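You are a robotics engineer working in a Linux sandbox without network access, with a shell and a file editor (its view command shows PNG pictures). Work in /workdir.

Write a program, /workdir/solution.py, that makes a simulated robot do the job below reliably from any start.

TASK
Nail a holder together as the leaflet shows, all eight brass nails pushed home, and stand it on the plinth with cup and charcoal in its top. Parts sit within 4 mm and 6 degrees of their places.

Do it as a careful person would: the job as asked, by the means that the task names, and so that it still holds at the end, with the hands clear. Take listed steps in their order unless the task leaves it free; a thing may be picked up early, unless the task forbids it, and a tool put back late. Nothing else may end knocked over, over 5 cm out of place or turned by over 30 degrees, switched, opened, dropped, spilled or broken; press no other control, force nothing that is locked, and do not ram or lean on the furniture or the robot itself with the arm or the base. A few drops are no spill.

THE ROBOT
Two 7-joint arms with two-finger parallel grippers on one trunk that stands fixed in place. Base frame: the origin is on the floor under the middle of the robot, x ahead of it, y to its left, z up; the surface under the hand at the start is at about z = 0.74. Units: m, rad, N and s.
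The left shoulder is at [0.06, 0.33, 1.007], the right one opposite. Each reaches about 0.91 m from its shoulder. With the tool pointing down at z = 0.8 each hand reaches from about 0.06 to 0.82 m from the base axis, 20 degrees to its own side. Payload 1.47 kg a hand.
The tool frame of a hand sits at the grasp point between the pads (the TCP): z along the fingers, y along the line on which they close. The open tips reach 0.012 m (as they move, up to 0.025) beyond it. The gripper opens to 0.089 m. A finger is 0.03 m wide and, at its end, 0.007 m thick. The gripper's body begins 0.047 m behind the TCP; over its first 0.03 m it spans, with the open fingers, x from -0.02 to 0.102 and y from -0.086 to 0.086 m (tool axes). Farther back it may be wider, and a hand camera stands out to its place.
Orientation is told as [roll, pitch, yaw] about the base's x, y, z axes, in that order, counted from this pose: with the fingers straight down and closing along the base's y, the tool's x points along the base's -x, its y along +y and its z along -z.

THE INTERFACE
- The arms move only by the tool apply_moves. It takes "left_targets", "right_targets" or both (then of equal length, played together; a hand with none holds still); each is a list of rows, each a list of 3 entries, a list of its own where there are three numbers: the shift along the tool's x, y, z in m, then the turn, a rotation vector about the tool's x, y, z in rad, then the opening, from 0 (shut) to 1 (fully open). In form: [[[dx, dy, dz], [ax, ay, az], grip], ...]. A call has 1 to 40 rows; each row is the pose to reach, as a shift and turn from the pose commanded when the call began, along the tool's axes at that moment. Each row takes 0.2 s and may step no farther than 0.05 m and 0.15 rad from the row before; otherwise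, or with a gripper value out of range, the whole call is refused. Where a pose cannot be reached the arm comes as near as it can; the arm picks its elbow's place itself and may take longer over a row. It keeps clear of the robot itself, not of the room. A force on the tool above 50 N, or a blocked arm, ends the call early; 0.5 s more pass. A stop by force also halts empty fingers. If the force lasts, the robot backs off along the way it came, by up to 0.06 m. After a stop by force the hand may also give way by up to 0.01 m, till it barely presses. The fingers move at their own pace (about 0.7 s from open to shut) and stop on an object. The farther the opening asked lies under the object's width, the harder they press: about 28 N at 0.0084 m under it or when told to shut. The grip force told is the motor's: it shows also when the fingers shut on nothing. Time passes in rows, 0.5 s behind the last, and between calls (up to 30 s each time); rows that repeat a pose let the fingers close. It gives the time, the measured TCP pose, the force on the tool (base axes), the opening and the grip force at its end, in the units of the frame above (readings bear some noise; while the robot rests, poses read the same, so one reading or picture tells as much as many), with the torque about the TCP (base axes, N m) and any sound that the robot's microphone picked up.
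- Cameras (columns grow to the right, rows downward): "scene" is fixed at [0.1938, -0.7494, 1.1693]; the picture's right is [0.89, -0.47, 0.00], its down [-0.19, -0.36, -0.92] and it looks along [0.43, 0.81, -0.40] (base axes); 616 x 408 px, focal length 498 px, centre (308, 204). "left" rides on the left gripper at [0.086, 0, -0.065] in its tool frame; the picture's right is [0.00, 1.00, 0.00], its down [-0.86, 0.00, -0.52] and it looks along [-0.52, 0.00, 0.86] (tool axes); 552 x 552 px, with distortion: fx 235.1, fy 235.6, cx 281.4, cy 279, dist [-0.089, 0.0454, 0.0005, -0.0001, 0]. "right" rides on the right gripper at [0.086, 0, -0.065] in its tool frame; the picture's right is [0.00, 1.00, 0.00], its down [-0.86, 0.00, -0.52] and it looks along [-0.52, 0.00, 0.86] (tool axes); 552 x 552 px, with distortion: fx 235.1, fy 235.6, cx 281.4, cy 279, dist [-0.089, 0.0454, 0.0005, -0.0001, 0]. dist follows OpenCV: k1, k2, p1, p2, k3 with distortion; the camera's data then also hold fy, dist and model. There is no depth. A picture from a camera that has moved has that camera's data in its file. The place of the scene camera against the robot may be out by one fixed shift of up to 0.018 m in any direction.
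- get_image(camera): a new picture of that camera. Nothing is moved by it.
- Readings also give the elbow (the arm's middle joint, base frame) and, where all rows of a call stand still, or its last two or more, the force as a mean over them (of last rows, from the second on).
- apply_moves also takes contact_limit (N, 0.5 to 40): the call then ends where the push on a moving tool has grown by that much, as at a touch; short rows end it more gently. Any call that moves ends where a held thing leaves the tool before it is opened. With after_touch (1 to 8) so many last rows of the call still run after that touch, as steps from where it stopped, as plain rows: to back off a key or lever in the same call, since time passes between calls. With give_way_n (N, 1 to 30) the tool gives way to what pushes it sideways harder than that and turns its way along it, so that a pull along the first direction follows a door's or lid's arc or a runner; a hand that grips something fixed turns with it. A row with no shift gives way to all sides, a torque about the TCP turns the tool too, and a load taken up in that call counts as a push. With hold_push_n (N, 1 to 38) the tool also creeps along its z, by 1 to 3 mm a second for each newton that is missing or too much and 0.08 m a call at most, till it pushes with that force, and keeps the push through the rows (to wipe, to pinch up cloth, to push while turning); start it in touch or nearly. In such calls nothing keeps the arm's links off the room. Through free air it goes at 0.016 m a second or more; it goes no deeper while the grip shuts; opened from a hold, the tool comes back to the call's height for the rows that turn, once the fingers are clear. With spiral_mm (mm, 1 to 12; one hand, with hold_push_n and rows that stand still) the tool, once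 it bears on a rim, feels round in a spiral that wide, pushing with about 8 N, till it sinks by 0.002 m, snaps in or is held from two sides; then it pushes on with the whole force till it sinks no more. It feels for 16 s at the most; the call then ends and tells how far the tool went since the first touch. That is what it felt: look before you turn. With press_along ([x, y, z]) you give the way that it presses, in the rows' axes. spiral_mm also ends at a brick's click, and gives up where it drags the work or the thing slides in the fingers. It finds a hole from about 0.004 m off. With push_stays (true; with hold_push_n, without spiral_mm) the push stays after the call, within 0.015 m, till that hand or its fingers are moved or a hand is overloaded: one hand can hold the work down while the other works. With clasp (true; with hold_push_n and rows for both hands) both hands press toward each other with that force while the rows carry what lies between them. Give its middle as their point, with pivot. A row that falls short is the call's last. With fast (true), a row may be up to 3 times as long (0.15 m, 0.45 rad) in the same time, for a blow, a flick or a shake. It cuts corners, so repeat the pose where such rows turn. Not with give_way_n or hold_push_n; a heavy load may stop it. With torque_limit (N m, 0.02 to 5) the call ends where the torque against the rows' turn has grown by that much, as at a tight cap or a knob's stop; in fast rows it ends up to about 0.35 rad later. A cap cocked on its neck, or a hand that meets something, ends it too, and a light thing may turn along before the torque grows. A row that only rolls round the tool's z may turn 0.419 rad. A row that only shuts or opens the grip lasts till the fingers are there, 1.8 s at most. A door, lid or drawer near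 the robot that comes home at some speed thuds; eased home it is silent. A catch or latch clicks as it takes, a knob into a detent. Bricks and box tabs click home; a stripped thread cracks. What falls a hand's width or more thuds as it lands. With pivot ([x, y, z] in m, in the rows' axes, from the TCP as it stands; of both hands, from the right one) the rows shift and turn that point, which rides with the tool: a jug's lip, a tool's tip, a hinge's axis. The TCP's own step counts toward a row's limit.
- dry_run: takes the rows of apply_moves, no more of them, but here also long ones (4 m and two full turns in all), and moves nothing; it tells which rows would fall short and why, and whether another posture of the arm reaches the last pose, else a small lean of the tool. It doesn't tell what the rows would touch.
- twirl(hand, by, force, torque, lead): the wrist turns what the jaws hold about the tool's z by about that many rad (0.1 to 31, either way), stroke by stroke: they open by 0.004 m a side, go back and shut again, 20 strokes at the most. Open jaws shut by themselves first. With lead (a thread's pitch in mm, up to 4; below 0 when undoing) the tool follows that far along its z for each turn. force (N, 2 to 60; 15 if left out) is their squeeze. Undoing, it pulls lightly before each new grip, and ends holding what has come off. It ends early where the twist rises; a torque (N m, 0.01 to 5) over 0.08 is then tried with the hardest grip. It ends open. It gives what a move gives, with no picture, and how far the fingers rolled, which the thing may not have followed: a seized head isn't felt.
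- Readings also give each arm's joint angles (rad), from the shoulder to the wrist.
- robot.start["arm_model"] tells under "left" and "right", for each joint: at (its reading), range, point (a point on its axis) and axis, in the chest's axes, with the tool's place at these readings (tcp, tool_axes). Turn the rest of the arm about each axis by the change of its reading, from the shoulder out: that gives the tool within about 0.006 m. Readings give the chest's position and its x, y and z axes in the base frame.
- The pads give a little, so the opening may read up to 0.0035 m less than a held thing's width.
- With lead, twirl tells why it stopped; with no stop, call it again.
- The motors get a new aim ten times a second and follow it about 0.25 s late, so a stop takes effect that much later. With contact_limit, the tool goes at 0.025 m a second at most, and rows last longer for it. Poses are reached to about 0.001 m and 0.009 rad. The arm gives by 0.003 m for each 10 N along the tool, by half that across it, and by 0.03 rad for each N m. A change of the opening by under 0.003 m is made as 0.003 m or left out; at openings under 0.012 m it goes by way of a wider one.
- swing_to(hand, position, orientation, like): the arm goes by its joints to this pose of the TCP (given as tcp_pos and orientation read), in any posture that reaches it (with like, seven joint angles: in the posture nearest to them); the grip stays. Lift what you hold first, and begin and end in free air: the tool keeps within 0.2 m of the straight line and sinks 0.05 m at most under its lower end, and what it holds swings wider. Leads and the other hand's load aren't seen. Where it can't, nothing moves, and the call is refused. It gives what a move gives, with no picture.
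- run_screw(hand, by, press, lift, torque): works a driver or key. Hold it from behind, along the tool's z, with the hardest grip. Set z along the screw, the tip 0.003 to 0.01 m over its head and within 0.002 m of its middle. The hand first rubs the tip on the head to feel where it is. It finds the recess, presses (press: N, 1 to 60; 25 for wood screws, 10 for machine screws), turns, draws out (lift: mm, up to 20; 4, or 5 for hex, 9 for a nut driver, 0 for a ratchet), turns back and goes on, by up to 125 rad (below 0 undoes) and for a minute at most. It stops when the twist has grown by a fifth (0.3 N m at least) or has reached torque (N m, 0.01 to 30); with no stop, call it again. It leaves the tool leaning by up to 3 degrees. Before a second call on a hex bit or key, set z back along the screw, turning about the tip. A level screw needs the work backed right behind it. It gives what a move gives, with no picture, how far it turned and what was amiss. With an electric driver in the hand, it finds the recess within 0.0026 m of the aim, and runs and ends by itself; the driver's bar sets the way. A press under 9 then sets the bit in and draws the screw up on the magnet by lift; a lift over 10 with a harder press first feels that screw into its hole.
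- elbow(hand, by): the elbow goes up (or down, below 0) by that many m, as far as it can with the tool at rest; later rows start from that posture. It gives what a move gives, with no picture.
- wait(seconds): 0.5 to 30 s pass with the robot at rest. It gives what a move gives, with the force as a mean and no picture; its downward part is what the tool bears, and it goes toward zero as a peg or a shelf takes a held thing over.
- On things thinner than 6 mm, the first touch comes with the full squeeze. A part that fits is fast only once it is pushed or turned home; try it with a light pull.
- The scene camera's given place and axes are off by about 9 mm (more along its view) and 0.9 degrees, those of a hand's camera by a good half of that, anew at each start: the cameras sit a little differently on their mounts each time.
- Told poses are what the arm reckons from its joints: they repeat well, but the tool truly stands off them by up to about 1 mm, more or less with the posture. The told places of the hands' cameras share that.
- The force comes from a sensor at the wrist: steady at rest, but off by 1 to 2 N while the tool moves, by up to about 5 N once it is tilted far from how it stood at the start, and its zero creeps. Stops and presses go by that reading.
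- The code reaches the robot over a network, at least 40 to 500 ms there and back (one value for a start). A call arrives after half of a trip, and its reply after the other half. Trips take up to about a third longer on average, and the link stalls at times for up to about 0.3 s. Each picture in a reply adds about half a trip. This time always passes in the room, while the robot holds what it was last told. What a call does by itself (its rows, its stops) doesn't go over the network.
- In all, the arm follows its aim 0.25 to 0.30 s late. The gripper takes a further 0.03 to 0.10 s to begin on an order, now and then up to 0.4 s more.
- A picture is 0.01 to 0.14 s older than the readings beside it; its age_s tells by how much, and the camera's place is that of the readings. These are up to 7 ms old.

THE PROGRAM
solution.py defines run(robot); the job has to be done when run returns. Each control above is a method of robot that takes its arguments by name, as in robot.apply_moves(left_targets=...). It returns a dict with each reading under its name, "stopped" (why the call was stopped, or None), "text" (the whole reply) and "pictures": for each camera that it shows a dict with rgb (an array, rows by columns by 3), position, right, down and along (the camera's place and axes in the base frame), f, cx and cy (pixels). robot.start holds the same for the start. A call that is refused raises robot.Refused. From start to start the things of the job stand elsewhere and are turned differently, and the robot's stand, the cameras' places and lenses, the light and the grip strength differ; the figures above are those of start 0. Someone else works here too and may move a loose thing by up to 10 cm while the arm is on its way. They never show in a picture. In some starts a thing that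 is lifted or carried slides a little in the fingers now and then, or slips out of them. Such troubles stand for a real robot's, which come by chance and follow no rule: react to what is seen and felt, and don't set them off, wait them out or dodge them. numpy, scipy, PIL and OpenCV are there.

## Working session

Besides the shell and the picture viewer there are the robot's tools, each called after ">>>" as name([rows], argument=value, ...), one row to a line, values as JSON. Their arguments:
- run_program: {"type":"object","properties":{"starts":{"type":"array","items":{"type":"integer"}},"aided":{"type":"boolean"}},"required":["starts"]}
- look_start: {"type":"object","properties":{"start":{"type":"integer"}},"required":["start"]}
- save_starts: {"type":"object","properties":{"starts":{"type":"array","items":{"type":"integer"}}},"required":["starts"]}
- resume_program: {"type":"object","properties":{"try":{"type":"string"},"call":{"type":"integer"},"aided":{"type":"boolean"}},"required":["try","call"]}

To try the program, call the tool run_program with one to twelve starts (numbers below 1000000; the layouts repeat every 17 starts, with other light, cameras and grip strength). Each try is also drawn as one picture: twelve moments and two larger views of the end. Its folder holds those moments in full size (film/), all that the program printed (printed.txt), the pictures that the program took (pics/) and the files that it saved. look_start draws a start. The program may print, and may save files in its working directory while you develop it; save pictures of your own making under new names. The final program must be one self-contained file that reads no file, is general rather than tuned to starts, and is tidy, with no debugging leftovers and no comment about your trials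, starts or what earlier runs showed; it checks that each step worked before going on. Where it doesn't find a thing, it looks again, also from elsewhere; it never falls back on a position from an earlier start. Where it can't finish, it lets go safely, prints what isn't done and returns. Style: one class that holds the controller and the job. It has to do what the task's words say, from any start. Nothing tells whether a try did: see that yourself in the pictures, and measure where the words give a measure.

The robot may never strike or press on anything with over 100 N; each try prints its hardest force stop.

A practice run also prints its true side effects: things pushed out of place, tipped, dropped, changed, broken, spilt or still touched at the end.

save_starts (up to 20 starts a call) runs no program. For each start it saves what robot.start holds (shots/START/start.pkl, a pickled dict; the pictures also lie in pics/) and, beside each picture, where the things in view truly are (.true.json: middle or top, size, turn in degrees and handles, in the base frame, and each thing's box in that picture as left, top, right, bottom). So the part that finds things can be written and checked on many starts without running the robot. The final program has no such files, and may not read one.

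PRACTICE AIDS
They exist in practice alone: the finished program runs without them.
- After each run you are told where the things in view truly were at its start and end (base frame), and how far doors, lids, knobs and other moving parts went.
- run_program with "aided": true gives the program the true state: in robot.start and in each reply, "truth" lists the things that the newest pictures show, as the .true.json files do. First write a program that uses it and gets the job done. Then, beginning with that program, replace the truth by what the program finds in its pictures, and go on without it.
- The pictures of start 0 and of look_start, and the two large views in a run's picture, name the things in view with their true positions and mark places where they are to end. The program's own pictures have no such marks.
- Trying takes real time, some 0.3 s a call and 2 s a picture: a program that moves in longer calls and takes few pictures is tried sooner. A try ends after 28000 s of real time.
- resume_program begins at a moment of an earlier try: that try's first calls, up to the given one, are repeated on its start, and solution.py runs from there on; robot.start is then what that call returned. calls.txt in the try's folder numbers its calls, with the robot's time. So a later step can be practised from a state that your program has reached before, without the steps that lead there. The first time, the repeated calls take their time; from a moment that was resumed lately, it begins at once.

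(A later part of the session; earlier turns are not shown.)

```bash
cd /workdir && cat src/c_parts.py src/d_view.py
```

```text
# The things, in mm. Panels, holder and bays have x toward the wide end, y across the holder and z up as they lie in the jig.

THICK = 7.5
FLARE, RISE = 0.083, 0.062
HOLE_X = 50


def half_width(x):
    return 41.6 + FLARE * x


def half_depth(x):
    return 28.2 + RISE * x


def slab(outline, low, high, fillings):
    top, bottom = ring([(x, y, high) for x, y in outline], 1), ring([(x, y, low) for x, y in outline], -1)
    faces = np.stack([top.faces[:, 0], np.roll(top.faces[:, 0], 1, 0)], 1)
    sharp = np.flatnonzero(dot(faces[:, 0], faces[:, 1]) < 0.9)
    uprights = SimpleNamespace(corners=np.vstack([top.corners, bottom.corners]), edges=np.c_[sharp, sharp + len(outline)],
                               faces=faces[sharp], solids=[])
    return union(top, bottom, uprights, *[filling(convex([(x, y, z) for x, y in part for z in (low, high)])) for part in fillings])


def panel_shape(end, half, horn, notch, narrow, wide):
    side = [(notch - end, -narrow), (-end, horn - half(-end)), (-end, -half(-end)),
            (end, -half(end)), (end, horn - half(end)), (end - notch, -wide)]
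    middle = [(x, s * half(x)) for x in (notch - end, end - notch) for s in (-1, 1)]
    return slab(side + [(x, -y) for x, y in side[::-1]], -THICK / 2, THICK / 2,
                [middle, side[1:5], [(x, -y) for x, y in side[1:5]]])


def jig_shape():
    def wall(x):
        return half_width(x) + 0.7

    parts = [ring([(-106, -149.4, 12), (88, -149.4, 12), (88, 149.4, 12), (-106, 149.4, 12)], 1),
             filling(box((-106, 88), (-149.4, 149.4), (0, 12)))]
    for y0, floor in ((75, 33.7), (-75, 21.4)):
        parts.append(convex([(x, y0 + s * (wall(x) + 10), z) for x in (-88, 88) for s in (-1, 1) for z in (12, floor - RISE * x)]))
        for s, (e, inner) in itertools.product((-1, 1), ((-1, 27.2), (1, 40.2))):
            def profile(x, thickness):
                low, top = floor - RISE * x, 97.4 + RISE * x
                return (0, low), (thickness, low), (thickness, top), (2.3, top), (0, top - 2.9)

            parts.append(convex([(x, y0 + s * (wall(x) + d), z) for x in (e * 63.6, e * 88) for d, z in profile(x, 10)]))
            parts.append(convex([(e * (80 + d), y0 + s * y, z) for y in (inner, wall(e * 80)) for d, z in profile(e * 84, 8)]))
    parts.append(convex([(x, 75 + s * (33.2 + FLARE * x - d), z - RISE * x) for x in (-48.9, 48.9) for s in (-1, 1)
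                         for d, z in ((0, 33.7), (0, 59.9), (2.9, 64.8))]))
    for e in (-1, 1):
        parts.append(convex([(e * x, 75 + s * wall(e * x), 33.7 - RISE * e * 80 + z) for s in (-1, 1)
                             for x, z in ((77, 0), (82.1, 0), (82.1, 13.4), (80, 13.4), (77, 7.6))]))
    return union(*parts)


def plinth_shape():
    half = [(46, -46), (46, -24.4), (39, -15.8), (39, 15.8), (46, 24.4), (46, 46)]
    base = slab(half + [(-x, -y) for x, y in half], 0, 17.5,
                [list(itertools.product(x, y)) for x, y in (((-39, 39), (-46, 46)), ((-46, 46), (24, 46)), ((-46, 46), (-46, -24)))])
    return union(base, convex([(a * (22 - d), b * (26 - d), z) for a in (-1, 1) for b in (-1, 1)
                               for d, z in ((0, 17.5), (0, 36.8), (2.7, 41.5))]))


def cup_shape():
    def rim(x, y, z):
        half = [(x, 4 - y), (x, y - 4), (x - 4, y), (4 - x, y)]
        return [(a, b, z) for a, b in half] + [(-a, -b, z) for a, b in half]

    top, foot = rim(28.2, 35.5, 40), rim(23.8, 30.4, 0)
    walls = [[(x * k, y * k, z) for x, y, z in (top[i], top[i - 1], foot[i], foot[i - 1]) for k in (0.975, 1)] for i in range(8)]
    return union(ring(top, 1), *[filling(convex(wall)) for wall in walls + [foot + rim(23.8, 30.4, 0.8)]],
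                 *[box((s * 28.2, s * 42), (-19, 19), (39.3, 40.1)) for s in (-1, 1)])


def circle(radius, count):
    return [(radius * np.cos(a), radius * np.sin(a)) for a in np.arange(count) * 2 * np.pi / count]


def mouths(outline, *poses):
    """The edges of an opening at each pose in the upper face of a part, and likewise in its lower face."""
    edges = ring([(x, y, 0) for x, y in outline], 1)
    edges.faces[:, 0] = edges.faces[:, 1]
    return union(*[moved(edges, side @ pose) for pose in poses for side in (np.eye(4), OVER)])


KEYHOLE = [(-18.3, 0), (-13.5, 9), (-7, 13.6), (-3, 11), (7.5, 13.5), (15, 11.5), (21, 6.3), (23.4, 0)]
HOLES = np.array([(x, s * (half_width(x) - THICK / 2), THICK / 2) for x in (-HOLE_X, HOLE_X) for s in (-1, 1)]) * MM
FACE_PANEL = union(panel_shape(79, half_width, 6.4, 12.9, 15.5, 26.7), mouths(circle(1.4, 8), *[shift(*hole) for hole in HOLES]),
                   mouths(KEYHOLE + [(x, -y) for x, y in KEYHOLE[-2:0:-1]], at_mm(z=THICK / 2)))
SIDE_PANEL = union(moved(panel_shape(75.7, half_depth, 4.8, 10, 9.7, 17.5), turn(x=90 * DEG)),
                   mouths(circle(1.4, 8), *[at_mm(x, 0, half_depth(x)) for x in (-HOLE_X, HOLE_X)]))
JIG, PLINTH, CUP = jig_shape(), plinth_shape(), cup_shape()
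CHARCOAL = slab(circle(16.7, 16), 0, 16, [circle(16.7, 16)])
NAIL_BLOCK = box((-40, 40), (-75, 75), (0, 13))
SLOTTED_BLOCK = box((-50, 50), (-42, 42), (0, 28))
RACK = box((-43, 43), (-110, 110), (0, 19.5))
LEAFLET = union(convex([(x, y, z) for y in (-211, 211) for x, z in ((0, 1), (148, 265), (151, 264), (3, 0))]),
                filling(convex([(x, y, z) for y in (-200, 200) for x, z in ((3, 0), (149, 262), (153, 262), (195, 0))])))

# The table top round the jig, which is screwed to it, and what borders on it: the wall and the next bench.
TABLE_TOP = 0.74
TABLE = np.array([(-0.23, -0.52), (0.3, 0.46)])
BORDERS = union(box((295, 400), (-900, 900), (0, 900)), box((-300, 300), (550, 900), (0, 60)), box((-300, 300), (720, 900), (0, 280)))

# Places: the panels in the holder, the holder in the bays and on the plinth, the cup in the holder.
SIDE_PLACES = [shift(y=s * (half_width(0) - THICK / 2) * MM) @ turn(z=s * np.arctan(FLARE)) for s in (-1, 1)]
FACE_PLACE = shift(z=(half_depth(0) + THICK / 2) * MM) @ turn(y=-np.arctan(RISE))
BAY_A, BAY_B = shift(0, 75 * MM, 62 * MM), shift(0, -75 * MM, 62 * MM)
ON_PLINTH = shift(z=96.5 * MM) @ turn(y=-90 * DEG)
CUP_PLACE = turn(y=90 * DEG) @ shift(z=(66 - 39.3) * MM)
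SIDES = union(*[moved(SIDE_PANEL, place) for place in SIDE_PLACES])
TROUGH = joined(SIDES, moved(FACE_PANEL, FACE_PLACE))
HOLDER = joined(TROUGH, moved(FACE_PANEL, OVER @ FACE_PLACE))

# How the loose things rest, above the table top.
SIDE_REST = shift(z=40.3 * MM) @ turn(y=-np.arctan(RISE))
FACE_REST = shift(z=23.6 * MM)

# The hands.
WIDE_OPEN = 0.0888
FOREARM = convex([(x, y, z) for x, y in circle(55, 8) for z in (-35, 380)])
EYE = np.array([0.086, 0, -0.065])
SIGHT = unit(np.array([-0.3, 0, 1]))
AROUND = np.array([(x, y, 0) for x, y in circle(15 * MM, 6)])

# A nail as balls (x, y, z, radius), with its origin in the middle of the head and z toward the point.
NAIL_LENGTH, HEAD_RADIUS, HEAD_HALF = 20 * MM, 4.5 * MM, 2 * MM
NAIL_BALLS = np.array([(0, 0, z, min(1.05, 0.45 * (20 - z))) for z in np.linspace(2.5, 19, 18)] + [(0, 0, 0, 2.1)]
                      + [(x, y, 0.6, 1.5) for x, y in circle(3.15, 14)] + [(x, y, -0.1, 1.9) for x, y in circle(2.1, 7)]) * MM
NAIL = union(box((-4.5, 4.5), (-4.5, 4.5), (-2, 2)), box((-1, 1), (-1, 1), (2, 20)))
NAIL_REST = shift(z=HEAD_RADIUS) @ turn(y=90 * DEG)


# Pictures. A view holds a picture, its lens, the poses of tool and camera, and the solids of the other hand.

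def project(view, points, camera=None):
    camera = view.camera if camera is None else camera
    local = (points - camera[:3, 3]) @ camera[:3, :3]
    depth = np.maximum(local[..., 2], 1e-4)
    x, y = np.clip(local[..., 0] / depth, -3, 3), np.clip(local[..., 1] / depth, -3, 3)
    k1, k2, p1, p2, k3 = view.dist
    r = np.minimum(x * x + y * y, view.widest)
    gain = 1 + r * (k1 + r * (k2 + r * k3))
    bent = np.stack([x * gain + 2 * p1 * x * y + p2 * (r + 2 * x * x), y * gain + p1 * (r + 2 * y * y) + 2 * p2 * x * y], -1)
    return bent * view.focal + view.centre


def sample(image, pixels):
    flat = pixels.reshape(len(pixels), -1, 2).astype(np.float32)
    return cv2.remap(image, flat, None, cv2.INTER_LINEAR).reshape(pixels.shape[:-1] + image.shape[2:])


def free_of_hand(view, margin):
    """The pixels that the hand itself doesn't cover."""
    free = np.zeros(view.rgb.shape[:2], np.float32)
    free[4:-4, 4:-4] = 1
    grid = np.stack(np.meshgrid(np.arange(0, free.shape[1], 4), np.arange(0, free.shape[0], 4)), -1) + 1.5
    eye = view.camera[:3, 3]
    covered = hidden(eye, eye + 0.3 * rays_of(view, grid), solids_at(hand_shape(view.width, margin), view.tool))
    covered = cv2.resize(covered.reshape(grid.shape[:2]).astype(np.float32), free.shape[::-1])
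    return free * (covered < 0.3)


def rays_of(view, pixels):
    lens = np.array([[view.focal[0], 0, view.centre[0]], [0, view.focal[1], view.centre[1]], [0, 0, 1]])
    flat = cv2.undistortPointsIter(np.reshape(pixels, (-1, 1, 2)).astype(float), lens, view.dist, None, None, (3, 20, 1e-4))
    return unit(np.c_[flat[:, 0], np.ones(len(flat))] @ view.camera[:3, :3].T)


def in_sight(view, points, solids=()):
    if not len(points):
        return np.zeros(0, bool)
    seen = sample(view.free, project(view, points)) > 0.99
    seen[seen] = ~hidden(view.camera[:3, 3], points[seen], list(solids) + view.partner)
    return seen


def visible_edges(view, samples, pose, solids):
    points = carry(pose, samples.points)
    facing = dot(samples.faces @ pose[:3, :3].T, unit(view.camera[:3, 3] - points)[:, None])
    index = np.flatnonzero(facing.max(1) > 0.12)
    return index[in_sight(view, points[index], solids)]


def find_edges(view, points, along, reach):
    """For points on model edges: the nearby picture edge, the direction across it, and its strength from 0 to 1."""
    pixels = project(view, points)
    tangent = unit(project(view, points + along * MM) - pixels)
    across = tangent[:, ::-1] * [1, -1]
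    steps = np.arange(-reach - 1, reach + 1.1, 0.5)
    line = pixels[:, None] + steps[:, None] * across[:, None]
    profile = sum(sample(view.tone, line + k * tangent[:, None]) for k in (-1.5, -0.5, 0.5, 1.5)) / 4
    slope = norm(profile[:, 2:] - profile[:, :-2])
    before, here, after, steps = slope[:, :-2], slope[:, 1:-1], slope[:, 2:], steps[2:-2]
    merit = np.sqrt(here) * (here >= before) * (here > after) * np.exp(-(steps / reach) ** 2)
    rows, best = np.arange(len(pixels)), merit.argmax(1)
    before, here, after = before[rows, best], here[rows, best], after[rows, best]
    offset = steps[best] + np.clip(0.25 * (after - before) / np.maximum(2 * here - before - after, 1e-6), -0.25, 0.25)
    strength = np.clip((here - 0.015) / 0.06, 0, 1) * (merit[rows, best] > 0)
    return pixels + offset[:, None] * across, across, strength


def solve(misfit, weights, spread, tolerance, start):
    """Robust least squares for small changes that are expected within their spread."""
    change = start.copy()
    base = misfit(change)
    slopes = np.stack([(misfit(change + step) - base) / 1e-5 for step in 1e-5 * np.eye(len(change))], 1)
    prior = np.diag(1 / np.square(spread))
    for _ in range(6):
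        trust = weights / (1 + ((base + slopes @ (change - start)) / tolerance) ** 2) ** 2
        change = start - np.linalg.solve(slopes.T @ (slopes * trust[:, None]) + prior, slopes.T @ (base * trust) + prior @ start)
    return change


def nudge(change):
    return shift(*change[:3]) @ turn(*change[3:6])


def nudged(pose, change, frame=None):
    """A pose shifted along a frame's axes and turned about them; without one, the base axes at the pose's own origin."""
    frame = shift(*pose[:3, 3]) if frame is None else frame
    return frame @ nudge(change) @ inverse(frame) @ pose


def told_camera(picture):
    told = np.eye(4)
    told[:3, :3] = Rotation.from_matrix(np.transpose([picture["right"], picture["down"], picture["along"]])).as_matrix()
    return placed(told, picture["position"])


def make_view(picture, mount, correction, width, margin):
    rgb = np.asarray(picture["rgb"], np.float32)
    told = told_camera(picture)
    view = SimpleNamespace(rgb=rgb, tone=cv2.GaussianBlur(np.sqrt(rgb + 8) / 5, (0, 0), 0.6), width=width, partner=[],
                           told=told, camera=told @ correction, tool=told @ inverse(mount),
                           dist=np.array(picture.get("dist", np.zeros(5)), float),
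                           focal=np.array([picture["f"], picture.get("fy", picture["f"])]),
                           centre=np.array([picture["cx"], picture["cy"]]) - 0.5)
    view.widest = 1.3 * np.sum((view.centre / view.focal) ** 2)
    view.free = free_of_hand(view, margin)
    return view


def fit_pose(views, shape, pose, spread, around=(), reaches=(5, 3, 2, 1.5), frame=None, calibrate=False):
    """Lays a shape's edges on those in the views.

    The spread says how far the pose may move and turn in the frame. Gives the pose, the share
    of the edges that agree, and (when calibrating) what is to be added to the cameras' poses.
    """
    samples = edge_samples(shape, 2 * MM)
    spread = np.maximum(np.r_[spread, [5 * MM] * 3 + [0.01] * 3] if calibrate else spread, 1e-7) * 0.3
    change, agreement = np.zeros(len(spread)), 0.0

    def camera(view, c):
        return view.camera @ nudge(c[6:]) if calibrate else view.camera

    def misfit(c):
        points = carry(nudged(pose, c, frame), samples.points)
        return np.concatenate([dot(project(v, points[i], camera(v, c)) - at, across) for v, i, at, across, _ in found])

    for reach in reaches:
        now, found = nudged(pose, change, frame), []
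        for view in views:
            trial = SimpleNamespace(**{**vars(view), "camera": camera(view, change)})
            index = visible_edges(trial, samples, now, solids_at(shape, now) + list(around))
            if len(index):
                found.append((view, index) + find_edges(trial, carry(now, samples.points[index]),
                                                        samples.along[index] @ now[:3, :3].T, reach))
        if sum(len(f[1]) for f in found) < 20:
            return pose, 0.0, np.eye(4)
        strength = np.concatenate([f[4] for f in found])
        change = solve(misfit, strength, spread, 0.6 * reach, change)
        slack = np.concatenate([np.maximum(0.6 * MM * v.focal[0] / norm(carry(now, samples.points[i]) - v.camera[:3, 3]), 1)
                                for v, i, *_ in found])
        agreement = np.mean(strength * np.exp(-(misfit(change) / slack) ** 2))
    return nudged(pose, change, frame), agreement, nudge(change[6:]) if calibrate else np.eye(4)


def ground_grid(low, high, cell):
    return np.stack(np.meshgrid(np.arange(low[0], high[0], cell), np.arange(low[1], high[1], cell)), -1)


def at_height(grid, z):
    return np.concatenate([grid, np.full(grid.shape[:-1] + (1,), z)], -1)


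def grain_at(views, grid, z):
    """How the pictures' edges run on a level plane: doubled directions, at most 1 long."""
    total, count = np.zeros(grid.shape, np.float32), np.zeros(grid.shape[:2], np.float32)
    for view in views:
        pixels = project(view, at_height(grid, z))
        plan = cv2.GaussianBlur(sample(view.tone, pixels), (0, 0), 0.7)
        gx, gy = cv2.Sobel(plan, -1, 1, 0) / 8, cv2.Sobel(plan, -1, 0, 1) / 8
        xx, yy, xy = dot(gx, gx), dot(gy, gy), dot(gx, gy)
        weight = cv2.erode(sample(view.free, pixels), np.ones((5, 5))) / (1 + (norm(at_height(grid, z) - view.camera[:3, 3]) / 0.4) ** 4)
        total += np.dstack([xx - yy, 2 * xy]) * (weight / (xx + yy + 0.002))[..., None]
        count += weight
    return total / (count[..., None] + 0.05)


def search(views, shape, rest, low, high, yaws, count, cell=2.5 * MM):
    """The likeliest poses of a shape that lies as in rest, anywhere between two corners and at any of the yaws."""
    lying = moved(shape, rest)
    samples = edge_samples(lying, 2 * cell)
    upper = (samples.faces[:, :, 2].max(1) > 0.45) & ~hidden(np.array([0, 0, 50.0]), samples.points, lying.solids)
    points, along = samples.points[upper], samples.along[upper]
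    size = int(norm(points[:, :2]).max() / cell) + 2
    grid = ground_grid(np.asarray(low[:2]) - size * cell, np.asarray(high[:2]) + size * cell, cell)
    levels = np.round(points[:, 2] / (1.6 * cell))
    grain = {level: grain_at(views, grid, points[levels == level, 2].mean()).transpose(2, 0, 1).copy() for level in set(levels)}
    rows, columns = grid.shape[0] - 2 * size, grid.shape[1] - 2 * size
    scores = np.zeros((len(yaws), rows, columns), np.float32)
    for score, yaw in zip(scores, yaws):
        cells = np.round(carry(turn(z=yaw), points)[:, :2] / cell).astype(int) + size
        for (i, j), level, angle in zip(cells, levels, 2 * (np.arctan2(along[:, 1], along[:, 0]) + yaw)):
            window = grain[level][:, j:j + rows, i:i + columns]
            score -= cv2.addWeighted(window[0], np.cos(angle), window[1], np.sin(angle), 0)
    poses = []
    for _ in range(count):
        k, j, i = np.unravel_index(scores.argmax(), scores.shape)
        poses.append((scores[k, j, i] / len(points), shift(*grid[j + size, i + size]) @ turn(z=yaws[k]) @ rest))
        scores[abs(wrap(yaws - yaws[k])) < 0.5, max(j - 6, 0):j + 7, max(i - 6, 0):i + 7] = -np.inf
    return poses


def jig_in(view, guess, far, yaws):
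    """The jig's pose as one view shows it, and how well it agrees."""
    found = [hit for up in np.arange(-18, 19, 6) * MM
             for hit in search([view], JIG, shift(z=guess[2, 3] + up), guess[:3, 3] - far, guess[:3, 3] + far,
                               heading(guess) + yaws, 1, 3 * MM)]
    fits = [fit_pose([view], JIG, pose, [0.02] * 3 + [0.03] * 3, reaches=(7, 5, 4, 3, 2, 1.5))[:2]
            for _, pose in sorted(found, key=lambda hit: -hit[0])[:3]]
    return max(fits, key=lambda fit: fit[1])


def calibrated(views, jig):
    """From one hand's views at several yaws: the jig's pose, their agreement, and how the camera sits off its told pose."""
    fits = [(view,) + jig_in(view, jig, 0.036, np.arange(-2, 3) * DEG) for view in views]
    fits = [(view.told, inverse(view.camera) @ pose) for view, pose, agreement in fits if agreement > 0.8 * max(f[2] for f in fits)]
    corners = JIG.corners[::8]

    def misfit(c):
        return np.ravel([carry(told @ nudge(c[6:]) @ seen, corners) - carry(nudged(jig, c), corners) for told, seen in fits]) / MM

    change = np.zeros(12)
    for tolerance in (20, 2):
        change = solve(misfit, 0.1, np.r_[0.02, 0.02, 1e-6, 1e-6, 1e-6, 0.03, [8 * MM] * 3, [0.01] * 3], tolerance, change)
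    for view in views:
        view.camera = view.told @ nudge(change[6:])
    jig, agreement, more = fit_pose(views, JIG, nudged(jig, change), [0.01, 0.01, 0, 0, 0, 0.02], calibrate=True)
    return jig, agreement, nudge(change[6:]) @ more
```

```bash
cd /workdir && cat src/e_nail.py src/e_ways.py
```

```text
# Nails in pictures.

def yellowness(tone):
    return (tone[..., 1] - tone[..., 2]) / (tone[..., 1] + 0.3)


def brass_spots(views, solids, low, high, z):
    """Places at a height where the pictures agree on something small and yellow, the plainest first."""
    cell = 1.5 * MM
    points = at_height(ground_grid(low, high, cell), z)
    maps, spots = [], []
    for view in views:
        yellow = cv2.morphologyEx(cv2.GaussianBlur(yellowness(view.tone), (0, 0), 0.8), cv2.MORPH_TOPHAT, np.ones((17, 17)))
        maps.append(cv2.dilate(yellow, np.ones((3, 3))))
        plan = cv2.GaussianBlur(sample(yellow * view.free, project(view, points)), (0, 0), 1.5)
        peaks = points[(plan > 0.05) & (plan == cv2.dilate(plan, np.ones((13, 13)))) & (norm(points - view.camera[:3, 3]) < 0.45)]
        spots.append(peaks[in_sight(view, peaks, solids)])
    spots = np.vstack(spots)
    if not len(spots):
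        return []
    weights = np.array([in_sight(view, spots, solids) / (1 + (norm(spots - view.camera[:3, 3]) / 0.35) ** 6) for view in views])
    values = np.array([sample(yellow, project(view, spots)) for view, yellow in zip(views, maps)])
    plain = ((weights * np.sqrt(values)).sum(0) / (weights.sum(0) + 0.1)) ** 2
    found = []
    for i in np.argsort(-plain):
        if plain[i] > 0.03 and all(norm(spots[i] - spot) > 12 * MM for _, spot in found):
            found.append((plain[i], spots[i]))
    return found


def patch_of(view, points, radius, solids=()):
    """The rays and colours of the pixels that look at the space round some points, past the hands and clear of the solids."""
    eye, centre = view.camera[:3, 3], points.mean(0)
    distance = norm(centre - eye)
    if unit(centre - eye) @ view.camera[:3, 2] < 0.55:
        return None
    half = int(2 * (radius + norm(points - centre).max()) / distance * view.focal[0]) + 2
    pixels = (ground_grid((-half, -half), (half, half), 1) + project(view, centre).round()).reshape(-1, 2).astype(int)
    pixels = pixels[((pixels >= 0) & (pixels < view.free.shape[::-1])).all(1)]
    if len(pixels) < 100:
        return None
    rays = rays_of(view, pixels)
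    depths = rays @ (points - eye).T
    misses = dot(points - eye, points - eye) - depths ** 2
    ends = eye + rays * np.take_along_axis(depths, misses.argmin(1)[:, None], 1)
    keep = misses.min(1) < radius ** 2
    keep[keep] = ~(hidden(eye, ends[keep], view.partner + solids_at(hand_shape(view.width), view.tool))
                   | hidden(eye, (ends + radius * rays)[keep], solids))
    if keep.sum() < 100:
        return None
    colours = view.tone[pixels[keep, 1], pixels[keep, 0]]
    return SimpleNamespace(eye=eye, rays=rays[keep], blur=0.4 * distance / view.focal[0], yellow=yellowness(colours),
                           colours=np.linalg.qr(colours - colours.mean(0))[0])


def nail_cover(patch, pose, blur):
    """How much of each pixel a nail covers, scaled to mean 0 and length 1."""
    balls = carry(pose, NAIL_BALLS[:, :3]) - patch.eye
    outside = (np.sqrt(np.maximum(dot(balls, balls) - (patch.rays @ balls.T) ** 2, 0)) - NAIL_BALLS[:, 3]).min(1)
    cover = -np.tanh(outside / (2 * np.hypot(patch.blur, blur)))
    return unit(cover - cover.mean())


def likeness(patches, pose, blur=0.0):
    """How well yellow pixels and a nail at the pose go together, up to 1."""
    return np.average([nail_cover(p, pose, blur) @ unit(p.yellow - p.yellow.mean()) for p in patches],
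                      weights=[len(p.rays) for p in patches])


def fit_nail(patches, guesses, spread, frame=None):
    """Lays a nail on the patches, from the best of the guesses. Gives its pose and its likeness."""
    patches = [patch for patch in patches if patch]
    if not patches:
        return guesses[0], 0.0
    pose, change = max(guesses, key=lambda guess: likeness(patches, guess, 0.6 * MM)), np.zeros(6)

    def misfit(c):
        covers = [nail_cover(p, nudged(pose, c, frame), blur) for p in patches]
        return np.concatenate([(cover - p.colours @ (cover @ p.colours)) * len(cover) ** 0.5 for p, cover in zip(patches, covers)])

    for blur in np.array([1, 1, 0.6, 0.6, 0.3, 0.3, 0, 0, 0, 0]) * MM:
        change = solve(misfit, 0.1, np.maximum(spread, 1e-7), 10, change)
    pose = nudged(pose, change, frame)
    return pose, likeness(patches, pose)


def lying_nail(views, spot, solids):
    """The pose and the likeness of a nail that lies at a spot."""
    patches = [patch_of(view, spot[None], 26 * MM, grown(solids, 2 * MM)) for view in views if in_sight(view, spot[None], solids)[0]]
    guesses = [shift(*spot) @ turn(z=yaw) @ turn(y=90 * DEG) @ shift(z=-along)
               for yaw in np.arange(0, 360, 12) * DEG for along in (0, 3 * MM, 8 * MM)]
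    return fit_nail(sorted(filter(None, patches), key=lambda patch: patch.blur)[:3], guesses, [0.01, 0.01, 0, 0, 0, 0.5])


def hole_in(view, mouth):
    """Where a view shows a hole on the surface of a mouth's pose, and how dark it is."""
    grid = at_height(ground_grid((-8 * MM, -8 * MM), (8 * MM, 8 * MM), 0.1 * MM), 0)
    light = sample(view.tone, project(view, carry(mouth, grid)))[..., :2].mean(-1)
    dark = cv2.morphologyEx(light, cv2.MORPH_BLACKHAT, cv2.getStructuringElement(cv2.MORPH_ELLIPSE, (47, 47)))
    dark = np.where(norm(grid) < 4 * MM, cv2.GaussianBlur(dark, (0, 0), 7), 0)
    return carry(mouth, grid.reshape(-1, 3)[dark.argmax()]), dark.max() / light.max()


# Ways to hold the things. A grip has the tool's pose in the thing's frame, the width held and the opening to come with.

def grips_at(frame, width, opening, leans=(0,), cost=0.0, strain=3.0):
    """Grips whose finger tips go as deep as a frame's origin, along its z, and close along its y."""
    grips = []
    for lean, half_turn in itertools.product(np.array(leans) * DEG, (0, np.pi)):
        back = (11 * abs(np.sin(lean)) - 4 * (1 - np.cos(lean))) * MM
        tool = frame @ shift(z=-back) @ turn(y=lean) @ turn(z=half_turn) @ shift(z=-tip_reach(width * MM))
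        grips.append(SimpleNamespace(tool=tool, width=width * MM, opening=min(opening * MM, WIDE_OPEN), cost=cost + strain * abs(lean)))
    return grips


def both_ways(*angles):
    return [0] + [side * angle for angle in angles for side in (-1, 1)]


def edge_grips(place, depth):
    """On the faces of a side panel, over its upper edge."""
    return [grip for x in (0, -20, -35) for grip in
            grips_at(place @ at_mm(x, 0, half_depth(x) - depth) @ DOWN, THICK, 24, both_ways(10, 20, 30), -x / 25)]


def face_panel_grips():
    return [grip for side in (np.eye(4), OVER) for grip in
            grips_at(side @ at_mm(-24, 0, 1.2 - THICK / 2) @ DOWN, 2 * half_width(-9), 89, both_ways(5, 10), strain=12)]


def body_grips(place):
    """Across the holder, from over a keyhole panel."""
    return grips_at(place @ at_mm(-26, 0, half_depth(-26) + THICK - 26) @ DOWN, 2 * half_width(-11), 89, both_ways(10, 20, 30))


def rim_grips():
    """On a wall of the holder, from its wide end."""
    walls = SIDE_PLACES + [side @ FACE_PLACE @ turn(x=90 * DEG) for side in (np.eye(4), OVER)]
    return [grip for wall in walls for grip in grips_at(wall @ at_mm(40) @ turn(y=-90 * DEG), THICK, 22, both_ways(10, 20, 30))]


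def cup_grips():
    return (grips_at(at_mm(z=34) @ DOWN, 71, 86, both_ways(8, 16), 1) +
            grips_at(at_mm(z=32) @ turn(z=90 * DEG) @ DOWN, 84, 89, both_ways(8, 16)))


def deep_cup_grips():
    return grips_at(at_mm(z=20) @ DOWN, 71, 86, both_ways(15, 30, 45))


def charcoal_grips(*leans):
    return grips_at(at_mm(z=6) @ DOWN, 33.4, 38, both_ways(*leans))


def nail_grips():
    """On the shank of a lying nail with the head standing out, and on the head from behind."""
    grips = []
    for roll in np.array(both_ways(5, 10)) * DEG:
        frame = turn(z=roll) @ at_mm(3.7 - 11 * abs(roll), 0, 22.5) @ turn(y=90 * DEG)
        grips += grips_at(frame, 2, 8, (-5, 0, 5, 10), 8 * abs(roll), 6)
    for lean in both_ways(8, 16, 24):
        grips += grips_at(turn(z=90 * DEG) @ at_mm(z=3.5 + 11 * abs(np.sin(lean * DEG))), 9, 16, [lean], strain=6)
    return grips


def rough_nail_grip(yaw, aside, lean, roll):
    """On the head of a lying nail from any side, or from end to end. Angles are in degrees, aside is in mm."""
    balls = carry(turn(x=-yaw * DEG), NAIL_BALLS[:, :3]) / MM
    between = abs(balls[:, 2] + aside) < 18
    low, high = (balls[:, 1] - NAIL_BALLS[:, 3] / MM)[between].min(), (balls[:, 1] + NAIL_BALLS[:, 3] / MM)[between].max()
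    opening = high - low + 4
    lift = (opening / 2 + 7) * abs(roll * DEG)
    frame = turn(x=yaw * DEG) @ at_mm(3.7 - lift, (low + high) / 2) @ turn(z=roll * DEG) @ turn(y=90 * DEG) @ at_mm(aside)
    too_high = 11 * abs(np.sin(lean * DEG)) - aside * np.tan(lean * DEG) + (opening + 5) * abs(roll * DEG)
    off_corner = max(abs(aside) - 11 * np.cos(lean * DEG) + 2, 0)
    askew = np.interp(abs((yaw + 90) % 180 - 90), (0, 20, 45, 70, 90), (0, 0.5, 3, 3, 1.5))
    return grips_at(frame, 4, opening, [lean], askew + (too_high / 2.5) ** 4 + (off_corner / 3) ** 2)[0]


def kind_of(shape, rests=(np.eye(4),), period=360, grips=(), rough=()):
    """A kind of thing: how it may rest, after how many degrees it looks the same, its grips, and those that only serve to shift it."""
    return SimpleNamespace(shape=shape, rests=rests, yaws=np.arange(0, period, 4) * DEG, grips=grips, rough=rough or grips,
                           twins=[turn(z=yaw * DEG) for yaw in range(0, 180, period)])


KINDS = {
    "leaflet": kind_of(LEAFLET),
    "nail block": kind_of(NAIL_BLOCK, period=180),
    "plinth": kind_of(PLINTH, period=180),
    "cup": kind_of(CUP, period=180, grips=cup_grips(), rough=cup_grips() + deep_cup_grips()),
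    "charcoal": kind_of(CHARCOAL, period=15, grips=charcoal_grips(8, 16), rough=charcoal_grips(15, 30, 45)),
    "side panel": kind_of(SIDE_PANEL, [SIDE_REST], grips=edge_grips(np.eye(4), 19)),
    "keyhole panel": kind_of(FACE_PANEL, [FACE_REST], grips=face_panel_grips()),
    "nail": kind_of(NAIL, [NAIL_REST], grips=nail_grips()),
    "trough": kind_of(TROUGH, grips=body_grips(np.eye(4)) + [g for place in SIDE_PLACES for g in edge_grips(place @ OVER, 25)]),
    "holder": kind_of(HOLDER, grips=body_grips(np.eye(4)) + body_grips(OVER) + rim_grips()),
}

# How far a fit may move a pose along and about the base axes, or for a held thing the tool's axes.
LYING = [0.01, 0.01, 0.001, 0.002, 0.002, 0.1]
LOOSE = [0.01, 0.01, 0.01, 0.1, 0.1, 0.1]
PINCHED = [0.01, 0, 0.01, 0, 0.1, 0]
SPANNED = [0.01, 0.0002, 0.01, 0.002, 0.1, 0.1]
SLIGHT = [0.003, 0.003, 0.003, 0.003, 0.003, 0.006]
SEATED = [0.002, 0.002, 0.002, 0.02, 0.02, 0.02]

# The first looks over the table: hand, place from the jig's middle, distance and yaw.
SURVEY = [(RIGHT, -0.1, -0.33, 0.25, 0), (RIGHT, 0.11, -0.36, 0.25, 180), (RIGHT, 0, -0.3, 0.25, 90),
          (LEFT, -0.1, 0.02, 0.26, 0), (LEFT, 0, 0, 0.25, 90), (LEFT, -0.04, 0.04, 0.25, 180), (LEFT, 0, 0.05, 0.25, 270),
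          (LEFT, -0.04, 0.3, 0.27, 270), (LEFT, -0.04, 0.33, 0.29, 180),
          (RIGHT, -0.04, -0.15, 0.25, 90), (RIGHT, -0.11, -0.08, 0.25, 180), (RIGHT, -0.11, -0.12, 0.25, 290)]
```

```bash
cd /workdir && cat src/f_job.py src/g_find.py
```

```text
TRIES = 5


class Trouble(Exception):
    """A step didn't work."""


def thing(name, shape, pose):
    return SimpleNamespace(name=name, shape=shape, pose=pose, size=norm(shape.corners).max(), lost=False,
                           kind=KINDS.get(name.rstrip(" 0123456789")))


def hand_at(pose, width):
    return thing("hand", whole_hand(int(round(width / MM))), pose)


def solids_of(items):
    return [planes for item in items for planes in solids_at(item.shape, item.pose)]


def gaps(points, items):
    """How far points are from the things, up to 0.1 m."""
    out = np.full(points.shape[:-1], 0.1)
    for item in items:
        near = norm(points - item.pose[:3, 3]) < item.size + 0.1
        if near.any():
            out[near] = np.minimum(out[near], gap_to(carry(inverse(item.pose), points[near]), item.shape.solids))
    return out


def clearance(poses, width, items, load=None):
    """The room to spare between the things and a hand with its load, at each of the poses."""
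    points, room = hand_probes(int(round(width / MM)))
    if load:
        outline = np.vstack([load.shape.corners, edge_samples(load.shape, 15 * MM).points])
        points, room = np.vstack([points, carry(load.pose, outline)]), np.r_[room, np.zeros(len(outline))]
    return (gaps(np.array([carry(pose, points) for pose in poses]), items) - room).min(1)


def squeeze(room):
    """The cost of having little room."""
    return np.interp(room / MM, (-100, 0, 1.5, 5), (200, 7, 2, 0))


def apart(a, b):
    """The distance and the angle between two poses."""
    return norm(a[:3, 3] - b[:3, 3]), norm(rotvec(inverse(a) @ b))


def close(a, b, distance, angle):
    return np.less(apart(a, b), (distance, angle)).all()


class Job:
    """The controller of the two arms, and the job that they do."""

    def __init__(self, robot):
        self.robot = robot
        self.readings = dict(robot.start)
        chest = shift(*self.readings["chest position"])
        chest[:3, :3] = Rotation.from_matrix(np.transpose(self.readings["chest axes"])).as_matrix()
        self.arm = {hand: arm_from(self.readings["arm_model"][hand], chest) for hand in OTHER}
        self.aim = {hand: self.measured(hand) for hand in OTHER}
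        self.opening = {hand: WIDE_OPEN for hand in OTHER}
        self.mounts = {hand: [] for hand in OTHER}
        self.correction = {hand: None for hand in OTHER}
        self.load = {hand: None for hand in OTHER}
        self.things = {}
        self.nails_seen, self.standing = 0, None
        self.chance, self.variety = np.random.default_rng(0), 0
        self.note("table", box((-2000, 2000), (-2000, 2000), (-500, 0)), shift(z=TABLE_TOP))

    # Readings

    def measured(self, hand):
        pose = np.eye(4)
        pose[:3, :3] = Rotation.from_euler("xyz", self.readings[hand + "_orientation"]).as_matrix()
        return placed(pose @ DOWN, self.readings[hand + "_tcp_pos"])

    def joints(self, hand):
        return np.array(self.readings[hand + "_joint angles"])

    def width(self, hand):
        return self.readings[hand + "_width"]

    def force(self, hand):
        return np.array(self.readings[hand + "_force"])

    # What is where

    def note(self, name, shape, pose):
        self.things[name] = thing(name, shape, pose)
        return self.things[name]

    def others(self, *names):
        return [item for name, item in self.things.items() if name not in names and not item.lost]

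    def loose_nails(self):
        return [item for item in self.others() if item.shape is NAIL]

    def bulk(self, hand, pose=None):
        """A hand, its load and its forearm as things, where they are or at another pose."""
        posture = self.joints(hand) if pose is None else self.plan(hand, [pose])[1]
        pose, load = self.aim[hand] if pose is None else pose, self.load[hand]
        items = [hand_at(pose, self.width(hand))] + ([thing(load.name, load.shape, pose @ load.pose)] if load else [])
        if posture is not None:
            _, (elbow,), (wrist,) = forward(self.arm[hand], posture)
            items.append(thing("forearm", FOREARM, placed(turn_between([0, 0, 1], unit(elbow - wrist)), wrist)))
        return items

    def obstacles(self, hand):
        return self.others() + self.bulk(OTHER[hand])

    def room(self, hand, poses):
        return clearance(poses, self.width(hand), self.obstacles(hand), self.load[hand])

    # Planning

    def cheapest(self, options, judge):
        """Of (cost, option) pairs, the best option once the judge's cost is added. After trouble, chance has a say."""
        best, least = None, np.inf
        costs = np.array([cost for cost, _ in options]) + self.chance.uniform(0, self.variety, len(options))
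        for i in np.argsort(costs):
            if costs[i] + 0.15 >= least:
                break
            cost = costs[i] + judge(options[i][1])
            if cost < least:
                best, least = options[i][1], cost
        return best

    def awkwardness(self, hand, postures):
        """A cost of postures: near joint limits, stretched, twisted, with a low elbow or with the arm near something."""
        arm = self.arm[hand]
        _, elbow, wrist = forward(arm, postures)
        spare = np.minimum(postures - arm.range[:, 0], arm.range[:, 1] - postures)
        stretch = norm(wrist - arm.point[0])
        room = gaps(np.stack([elbow * part + wrist * (1 - part) for part in (0, 0.4, 1)], 1), self.others()).min(1)
        cost = (12 * (np.maximum(0.5 - spare, 0) ** 2).sum(1) + 0.3 * postures[:, 2] ** 2 + 0.15 * postures[:, 4] ** 2
                + 40 * np.maximum(stretch - longest(arm) + 0.03, 0) + 60 * np.maximum(0.37 - stretch, 0) ** 2
                + 0.7 * np.minimum(postures[:, 5], 0) ** 2 + 10 * np.maximum(arm.point[0, 2] + 0.08 - elbow[:, 2], 0))
        return np.where((spare.min(1) > 0.1) & (stretch < longest(arm) - 4 * MM) & (stretch > 0.19) & (room > 0.065), cost, np.inf)

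    def plan(self, hand, poses, near=None, haste=0.03):
        """The cost of going through poses that lie close together, and the posture to begin with."""
        later, later_cost = None, None
        for pose in poses[::-1]:
            postures = postures_for(self.arm[hand], pose, 360)
            cost = self.awkwardness(hand, postures) if len(postures) else np.zeros(0)
            postures, cost = postures[cost < np.inf], cost[cost < np.inf] / len(poses)
            if not len(postures):
                return np.inf, None
            if later is not None:
                jump = cdist(postures, later, "sqeuclidean")
                cost = cost + np.where(jump < 2.5, 0.5 * jump + later_cost, np.inf).min(1)
            later, later_cost = postures, cost
        later_cost = later_cost + haste * ((later - (self.joints(hand) if near is None else near)) ** 2).sum(1)
        return later_cost.min(), later[later_cost.argmin()]

    def swing_is_clear(self, hand, start, end):
        parts = np.linspace(0, 1, 7 + int(5 * abs(end - start).max()))
        poses, _, wrists = forward(self.arm[hand], start + parts[:, None] * (end - start))
        room = np.minimum(self.room(hand, poses), gaps(wrists, self.obstacles(hand)) - 0.06)
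        way = np.r_[0, np.cumsum(norm(np.diff(poses[:, :3, 3], axis=0)))] + 0.03 * parts * abs(end - start).max()
        needed = np.minimum(np.minimum(room[0] + 0.15 * way, room[-1] + 0.15 * (way[-1] - way)) - 3 * MM, 15 * MM)
        path = poses[:, :3, 3]
        stray = cdist(path, np.linspace(path[0], path[-1])).min(1).max()
        return (room >= needed).all() and stray < 0.19 and path[:, 2].min() > path[[0, -1], 2].min() - 0.045

    def routes(self, hand, goal):
        """Lists of postures that lead clear of everything to the goal, the short ones first."""
        arm, start, clear = self.arm[hand], self.joints(hand), functools.partial(self.swing_is_clear, hand)
        if clear(start, goal):
            yield [goal]

        def raised(posture, up, back):
            pose = forward(arm, posture)[0][0]
            cost, found = self.plan(hand, [shift(*(unit(arm.point[0, :2] - pose[:2, 3]) * back), up) @ pose], posture, 2)
            return found if cost < np.inf else None

        for ends in ([(start + goal) / 2], [start], [goal], [start, goal], [start, (start + goal) / 2, goal]):
            for up, back in ((0.05, 0), (0.06, 0.04), (0.12, 0.04), (0.12, 0.12), (0.2, 0.1), (0.22, 0.22)):
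                stops = [raised(posture, up, back) for posture in ends] + [goal]
                if all(q is not None for q in stops) and all(map(clear, [start] + stops, stops)):
                    yield stops
        for _ in range(150):
            stops = [raised(q, *self.chance.uniform((0.03, -0.05), (0.2, 0.15))) for q in (start, (start + goal) / 2, goal)]
            stops = [q + self.chance.normal(0, scatter, 7) for q, scatter in zip(stops, (0.1, 0.35, 0.1)) if q is not None] + [goal]
            if self.awkwardness(hand, np.array(stops)).max() < np.inf and all(map(clear, [start] + stops, stops)):
                yield stops

    def above(self, hand, pose, least):
        """The lowest pose over a pose where the hand and its load are in free air."""
        poses = [shift(z=rise) @ pose for rise in np.arange(least, 0.16, 0.01)]
        free = clearance(poses, self.width(hand), self.others(), self.load[hand]) > 14 * MM
        return poses[free.argmax() if free.any() else -1]

    # Moving

    def swing(self, hand, pose, posture):
        """Goes to a pose by the joints. A short way that is too near to things for that is taken straight."""
        angles = Rotation.from_matrix((pose @ DOWN)[:3, :3]).as_euler("xyz")
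        try:
            self.readings.update(self.robot.swing_to(hand=hand, position=pose[:3, 3].tolist(),
                                                     orientation=angles.tolist(), like=posture.tolist()))
        except self.robot.Refused:
            self.log("refused", sys.exc_info()[1], pose @ DOWN, abs(posture - self.joints(hand)).max())  #dev
            if abs(posture - self.joints(hand)).max() > 0.55:
                raise
            self.move(hand, pose, contact_limit=10)
        self.aim[hand] = pose
        self.trace("swing", hand)  #dev
        if self.readings["stopped"] or not close(self.measured(hand), pose, 5 * MM, 0.05):
            self.aim[hand] = self.measured(hand)
            self.check_hold(hand)
            raise Trouble(f"the {hand} arm was stopped on its way")
        self.check_hold(hand)

    def travel(self, hand, pose, *onward):
        """Takes a hand through free air to a pose, in a posture that also suits the poses onward."""
        cost, posture = self.plan(hand, [pose, *onward])
        if cost == np.inf:
            raise Trouble(f"a pose is out of the {hand} arm's reach")
        for _ in range(3):
            before = self.joints(hand)
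            for route in itertools.islice(self.routes(hand, posture), 6):
                try:
                    for stop in route[:-1]:
                        self.swing(hand, forward(self.arm[hand], stop)[0][0], stop)
                    return self.swing(hand, pose, posture)
                except self.robot.Refused:
                    if abs(self.joints(hand) - before).max() > 0.05:
                        break
            else:
                break
        raise Trouble(f"the {hand} arm finds no free way")

    def move(self, hand, pose, creep=0.0, step=1.2 * MM, **options):
        """Moves a hand straight to a pose, the last stretch in short steps. Tells whether nothing stopped it."""
        start = self.aim[hand]
        change = inverse(start) @ pose
        way, angle = change[:3, 3], rotvec(change)
        slow = min(1.0, creep / max(norm(way), 1e-6))
        brisk = int(np.ceil((1 - slow) * max(norm(angle) / 0.1, norm(way) / 0.02, 0.5)))
        parts = np.r_[np.linspace(0, 1 - slow, brisk + 1)[1:],
                      np.linspace(1 - slow, 1, min(int(np.ceil(slow * max(norm(way) / step, norm(angle) / 0.03, 0.5))), 40 - brisk) + 1)[1:]]
        rows = [[(way * part).tolist(), (angle * part).tolist(), self.opening[hand] / WIDE_OPEN] for part in parts]
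        self.readings.update(self.robot.apply_moves(**{hand + "_targets": rows}, **options))
        self.aim[hand] = pose
        self.trace("move", hand)  #dev
        arrived = not self.readings["stopped"] and close(self.measured(hand), pose, 15 * MM, 0.1)
        if not arrived:
            got = np.clip((inverse(start) @ self.measured(hand))[:3, 3] @ way / max(way @ way, 1e-12), 0, 1)
            on_line = start @ nudge(got * np.r_[way, angle])
            self.aim[hand] = on_line if close(on_line, self.measured(hand), 3 * MM, 0.03) else self.measured(hand)
        self.check_hold(hand)
        return arrived

    def set_fingers(self, hand, width):
        width = float(np.clip(width, 0, WIDE_OPEN))
        if width != self.opening[hand]:
            self.opening[hand] = width
            self.move(hand, self.aim[hand])
        return self.width(hand)

    def check_hold(self, hand):
        load = self.load[hand]
        if load and self.width(hand) < load.width / 2:
            self.load[hand] = None
            self.note(load.name, load.shape, self.aim[hand] @ load.pose).lost = True
            raise Trouble(f"the {load.name} slipped out of the {hand} hand")

    # Seeing

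    def picture(self, hand):
        picture = self.robot.get_image(camera=hand)["pictures"][hand]
        self.mounts[hand].append(inverse(self.measured(hand)) @ told_camera(picture))
        mount = np.mean(self.mounts[hand], 0)
        mount[:3, :3] = Rotation.from_matrix(mount[:3, :3]).as_matrix()
        known = self.correction[hand] is not None
        view = make_view(picture, mount, self.correction[hand] if known else np.eye(4), self.width(hand), (2.5 if known else 8) * MM)
        view.partner = solids_of([hand_at(self.measured(OTHER[hand]), self.width(OTHER[hand]))])
        self.keep(hand, picture, view)  #dev
        return view

    def face(self, hand, point, distance, direction, turns, avoid=(), stay=False):
        """Takes a hand's camera to where it sees a point along a direction, with the tool in one of the (cost, turn) pairs."""
        def fault(pose):
            ray = point - carry(pose, EYE)
            return 15 * abs(norm(ray) - distance) + norm((unit(ray) - direction) * (1.4, 1.4, 5)) ** 2 + 12 * (1 - unit(ray) @ pose[:3, :3] @ SIGHT)

        def judge(pose):
            if clearance([pose], self.width(hand), avoid)[0] < 22 * MM or self.room(hand, [pose])[0] < 12 * MM:
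                return np.inf
            return self.plan(hand, [pose])[0] + 3 * hidden(carry(pose, EYE), point + AROUND, screens).mean()

        screens = [planes for planes in solids_of(self.others() + list(avoid)) if gap_to(point[None], [planes])[0] > 6 * MM]
        options = [(-0.8, self.aim[hand])] if stay else []
        for (cost, pose), farther in itertools.product(turns, (0, 0.025, 0.05, 0.09, 0.16)):
            options.append((cost, placed(pose, point - pose[:3, :3] @ (SIGHT * (distance + farther) + EYE))))
        pose = self.cheapest([(cost + fault(pose), pose) for cost, pose in options], judge)
        if pose is None:
            raise Trouble(f"the {hand} hand can't look there")
        if pose is not self.aim[hand]:
            self.travel(hand, pose)

    def look(self, hand, point, distance, yaw):
        """Takes a picture of a point from above, with the hand turned as near to the yaw as it can be."""
        x, y = unit(point[:2] - self.arm[hand].point[0, :2])
        turns = [(0.5 * lean + abs(wrap(angle)), turn(y * lean, -x * lean) @ turn(z=yaw + angle) @ DOWN)
                 for angle in np.arange(0, 360, 30) * DEG for lean in np.arange(0, 61, 12) * DEG]
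        self.face(hand, point, distance, [0, 0, -1], turns)
        return self.picture(hand)

    def watch(self, hand, point, distance, *partner_poses):
        """Stands a hand by on its own side, with its camera on the point where its partner is going to work."""
        turns = [(0, turn(z=SIDE[hand] * azimuth * DEG) @ turn(y=lean * DEG) @ turn(z=yaw * DEG) @ DOWN)
                 for azimuth in (75, 95, 115, 140) for lean in (20, 35, 50, 65) for yaw in range(0, 360, 45)]
        avoid = [item for pose in partner_poses for item in self.bulk(OTHER[hand], pose)]
        self.set_fingers(hand, WIDE_OPEN)
        self.face(hand, point, distance, unit(np.array([0.1, -SIDE[hand], -0.5])), turns, avoid, stay=True)

    def make_way(self, hand, *partner_poses):
        """Takes a hand to its own side of where its partner is going to work, unless it is there."""
        def in_the_way(pose, bulk):
            room = min(clearance([pose], self.width(hand), avoid, self.load[hand])[0], clearance(partner_poses, WIDE_OPEN, bulk).min())
            return room < 0.06 or SIDE[hand] * (pose[1, 3] - partner_poses[0][1, 3]) < 0.05

        def judge(pose):
            free = self.room(hand, [pose])[0] > 0.03 and not in_the_way(pose, self.bulk(hand, pose))
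            return self.plan(hand, [pose], haste=0.2)[0] if free else np.inf

        avoid = [item for pose in partner_poses for item in self.bulk(OTHER[hand], pose)]
        if in_the_way(self.aim[hand], self.bulk(hand)):
            places = (0.42, 0.17, 0.22), (0.42, 0.3, 0.22), (0.4, 0.45, 0.25), (0.33, 0.58, 0.27), (0.25, 0.72, 0.36)
            pose = self.cheapest([(4 * y, shift(x, SIDE[hand] * y, TABLE_TOP + z) @ turn(z=yaw * DEG) @ DOWN)
                                  for yaw in range(0, 360, 45) for x, y, z in places], judge)
            if pose is not None:
                self.travel(hand, pose)

    # Finding

    def find_jig(self):
        view = self.picture(LEFT)
        for point in ((0.55, 0.1), (0.65, 0.25), (0.45, -0.05), None):
            guess = search([view], JIG, shift(z=TABLE_TOP), (0.3, -0.3), (0.9, 0.45), np.arange(-30, 31, 2) * DEG, 1, 4 * MM)[0][1]
            if jig_in(view, guess, 0.02, np.arange(-2, 3) * DEG)[1] > 0.45:
                return guess
            if point:
                view = self.look(LEFT, np.r_[point, TABLE_TOP], 0.42, 0)
        raise Trouble("the jig isn't to be seen")

    def survey(self):
        """Looks the table over, calibrates both cameras on the jig and finds the things."""
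        jig = self.find_jig()
        self.note("jig", JIG, jig)
        self.note("borders", BORDERS, jig)
        self.note("unseen", union(box((-300, 400), (-600, 600), (0, 90)), moved(LEAFLET, shift(0.1))), jig)
        views = {LEFT: [], RIGHT: []}
        for hand, x, y, distance, yaw in SURVEY:
            views[hand].append(self.look(hand, carry(jig, [x, y, 0.02]), distance, yaw * DEG))
        for hand in (RIGHT, LEFT):
            nearest = sorted(views[hand], key=lambda view: norm(view.camera[:2, 3] - jig[:2, 3]))[:4]
            jig, agreement, self.correction[hand] = calibrated(nearest, jig)
            self.log("calibrated", hand, agreement, jig, self.correction[hand])  #dev
            if agreement < 0.5:
                raise Trouble(f"the {hand} camera can't be calibrated on the jig")
            for view in views[hand]:
                view.camera = view.told @ self.correction[hand]
                view.free = free_of_hand(view, 2.5 * MM)
        del self.things["unseen"]
        self.note("jig", JIG, jig)
        self.note("borders", BORDERS, jig)
        views = views[LEFT] + views[RIGHT]
        foot = search(views, LEAFLET, shift(z=TABLE_TOP), carry(jig, [0.05, -0.2, 0]), carry(jig, [0.25, 0.2, 0]),
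                      heading(jig) + np.arange(-10, 11, 2) * DEG, 1, 5 * MM)[0][1]
        self.note("leaflet", LEAFLET, fit_pose(views, LEAFLET, foot, LYING, solids_at(JIG, jig))[0])
        for name in ("keyhole panel 1", "keyhole panel 2", "side panel 1", "side panel 2", "plinth", "nail block", "cup", "charcoal"):
            if not self.locate(name, views, *(jig[:2, 3] + TABLE)):
                raise Trouble(f"the {name} isn't to be seen")
        for name, shape, panel in (("rack", RACK, "keyhole panel"), ("slotted block", SLOTTED_BLOCK, "side panel")):
            first, second = self.things[panel + " 1"].pose, self.things[panel + " 2"].pose
            self.note(name, shape, shift(*(first[:2, 3] + second[:2, 3]) / 2, TABLE_TOP) @ turn(z=heading(first)))
        self.locate_nails(views, *(jig[:2, 3] + TABLE))

    def locate(self, name, views, low, high):
        """Searches the views for a thing that rests between two corners. Tells whether it is there."""
        kind, others = KINDS[name.rstrip(" 12")], self.others(name, "rack", "slotted block")
        best = 0.2
        for rest in kind.rests:
            for score, pose in search(views, kind.shape, shift(z=TABLE_TOP) @ rest, low, high, kind.yaws, 10):
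                if score * 0.95 > best:
                    pose, agreement, _ = fit_pose(views, kind.shape, pose, LYING, solids_of(others), (4, 2, 1.5))
                    core = carry(pose, 0.7 * kind.shape.corners + 0.3 * kind.shape.corners.mean(0))
                    if score * agreement > best and gaps(core, others).min() > 0:
                        best = score * agreement
                        self.note(name, kind.shape, pose)
        self.log("located", name, best, self.things[name].pose if best > 0.2 else None)  #dev
        return best > 0.2

    def locate_nails(self, views, low, high):
        """Adds the nails that the views show between two corners to those that are known."""
        solids = solids_of(item for item in self.others("table") if item.shape is not NAIL)
        for plainness, spot in brass_spots(views, solids, low, high, TABLE_TOP + HEAD_RADIUS)[:12]:
            if plainness > 0.09 and gaps(spot[None], self.loose_nails())[0] > 3 * MM:
                pose, like = lying_nail(views, spot, solids)
                self.log("nail", plainness, like, pose)  #dev
                if like * plainness > 0.085:
                    self.nails_seen += 1
                    self.note(f"nail {self.nails_seen}", NAIL, pose)
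        return bool(self.loose_nails())

    def sweep(self):
        """Views of the whole table, from the hands that are free."""
        views = []
        for hand, x, y, distance, yaw in SURVEY:
            with contextlib.suppress(Trouble):
                point = carry(self.things["jig"].pose, [x, y, 0.02])
                views += [] if self.load[hand] else [self.look(hand, point, distance, yaw * DEG + self.chance.normal(0, 0.3))]
        return views

    def find_again(self, item):
        """Looks for a lost thing round the place where it last was, then all over the table."""
        point, corners = np.r_[item.pose[:2, 3], TABLE_TOP], self.things["jig"].pose[:2, 3] + TABLE
        hand = min(OTHER, key=lambda hand: norm(point - self.arm[hand].point[0]) + bool(self.load[hand]))
        self.set_fingers(hand, WIDE_OPEN)
        views = [self.look(hand, point, 0.26, yaw * DEG) for yaw in (270, 180, 90)]
        if not self.locate(item.name, views, point[:2] - 0.15, point[:2] + 0.15) and not self.locate(item.name, self.sweep(), *corners):
            raise Trouble(f"the {item.name} isn't to be seen")
```

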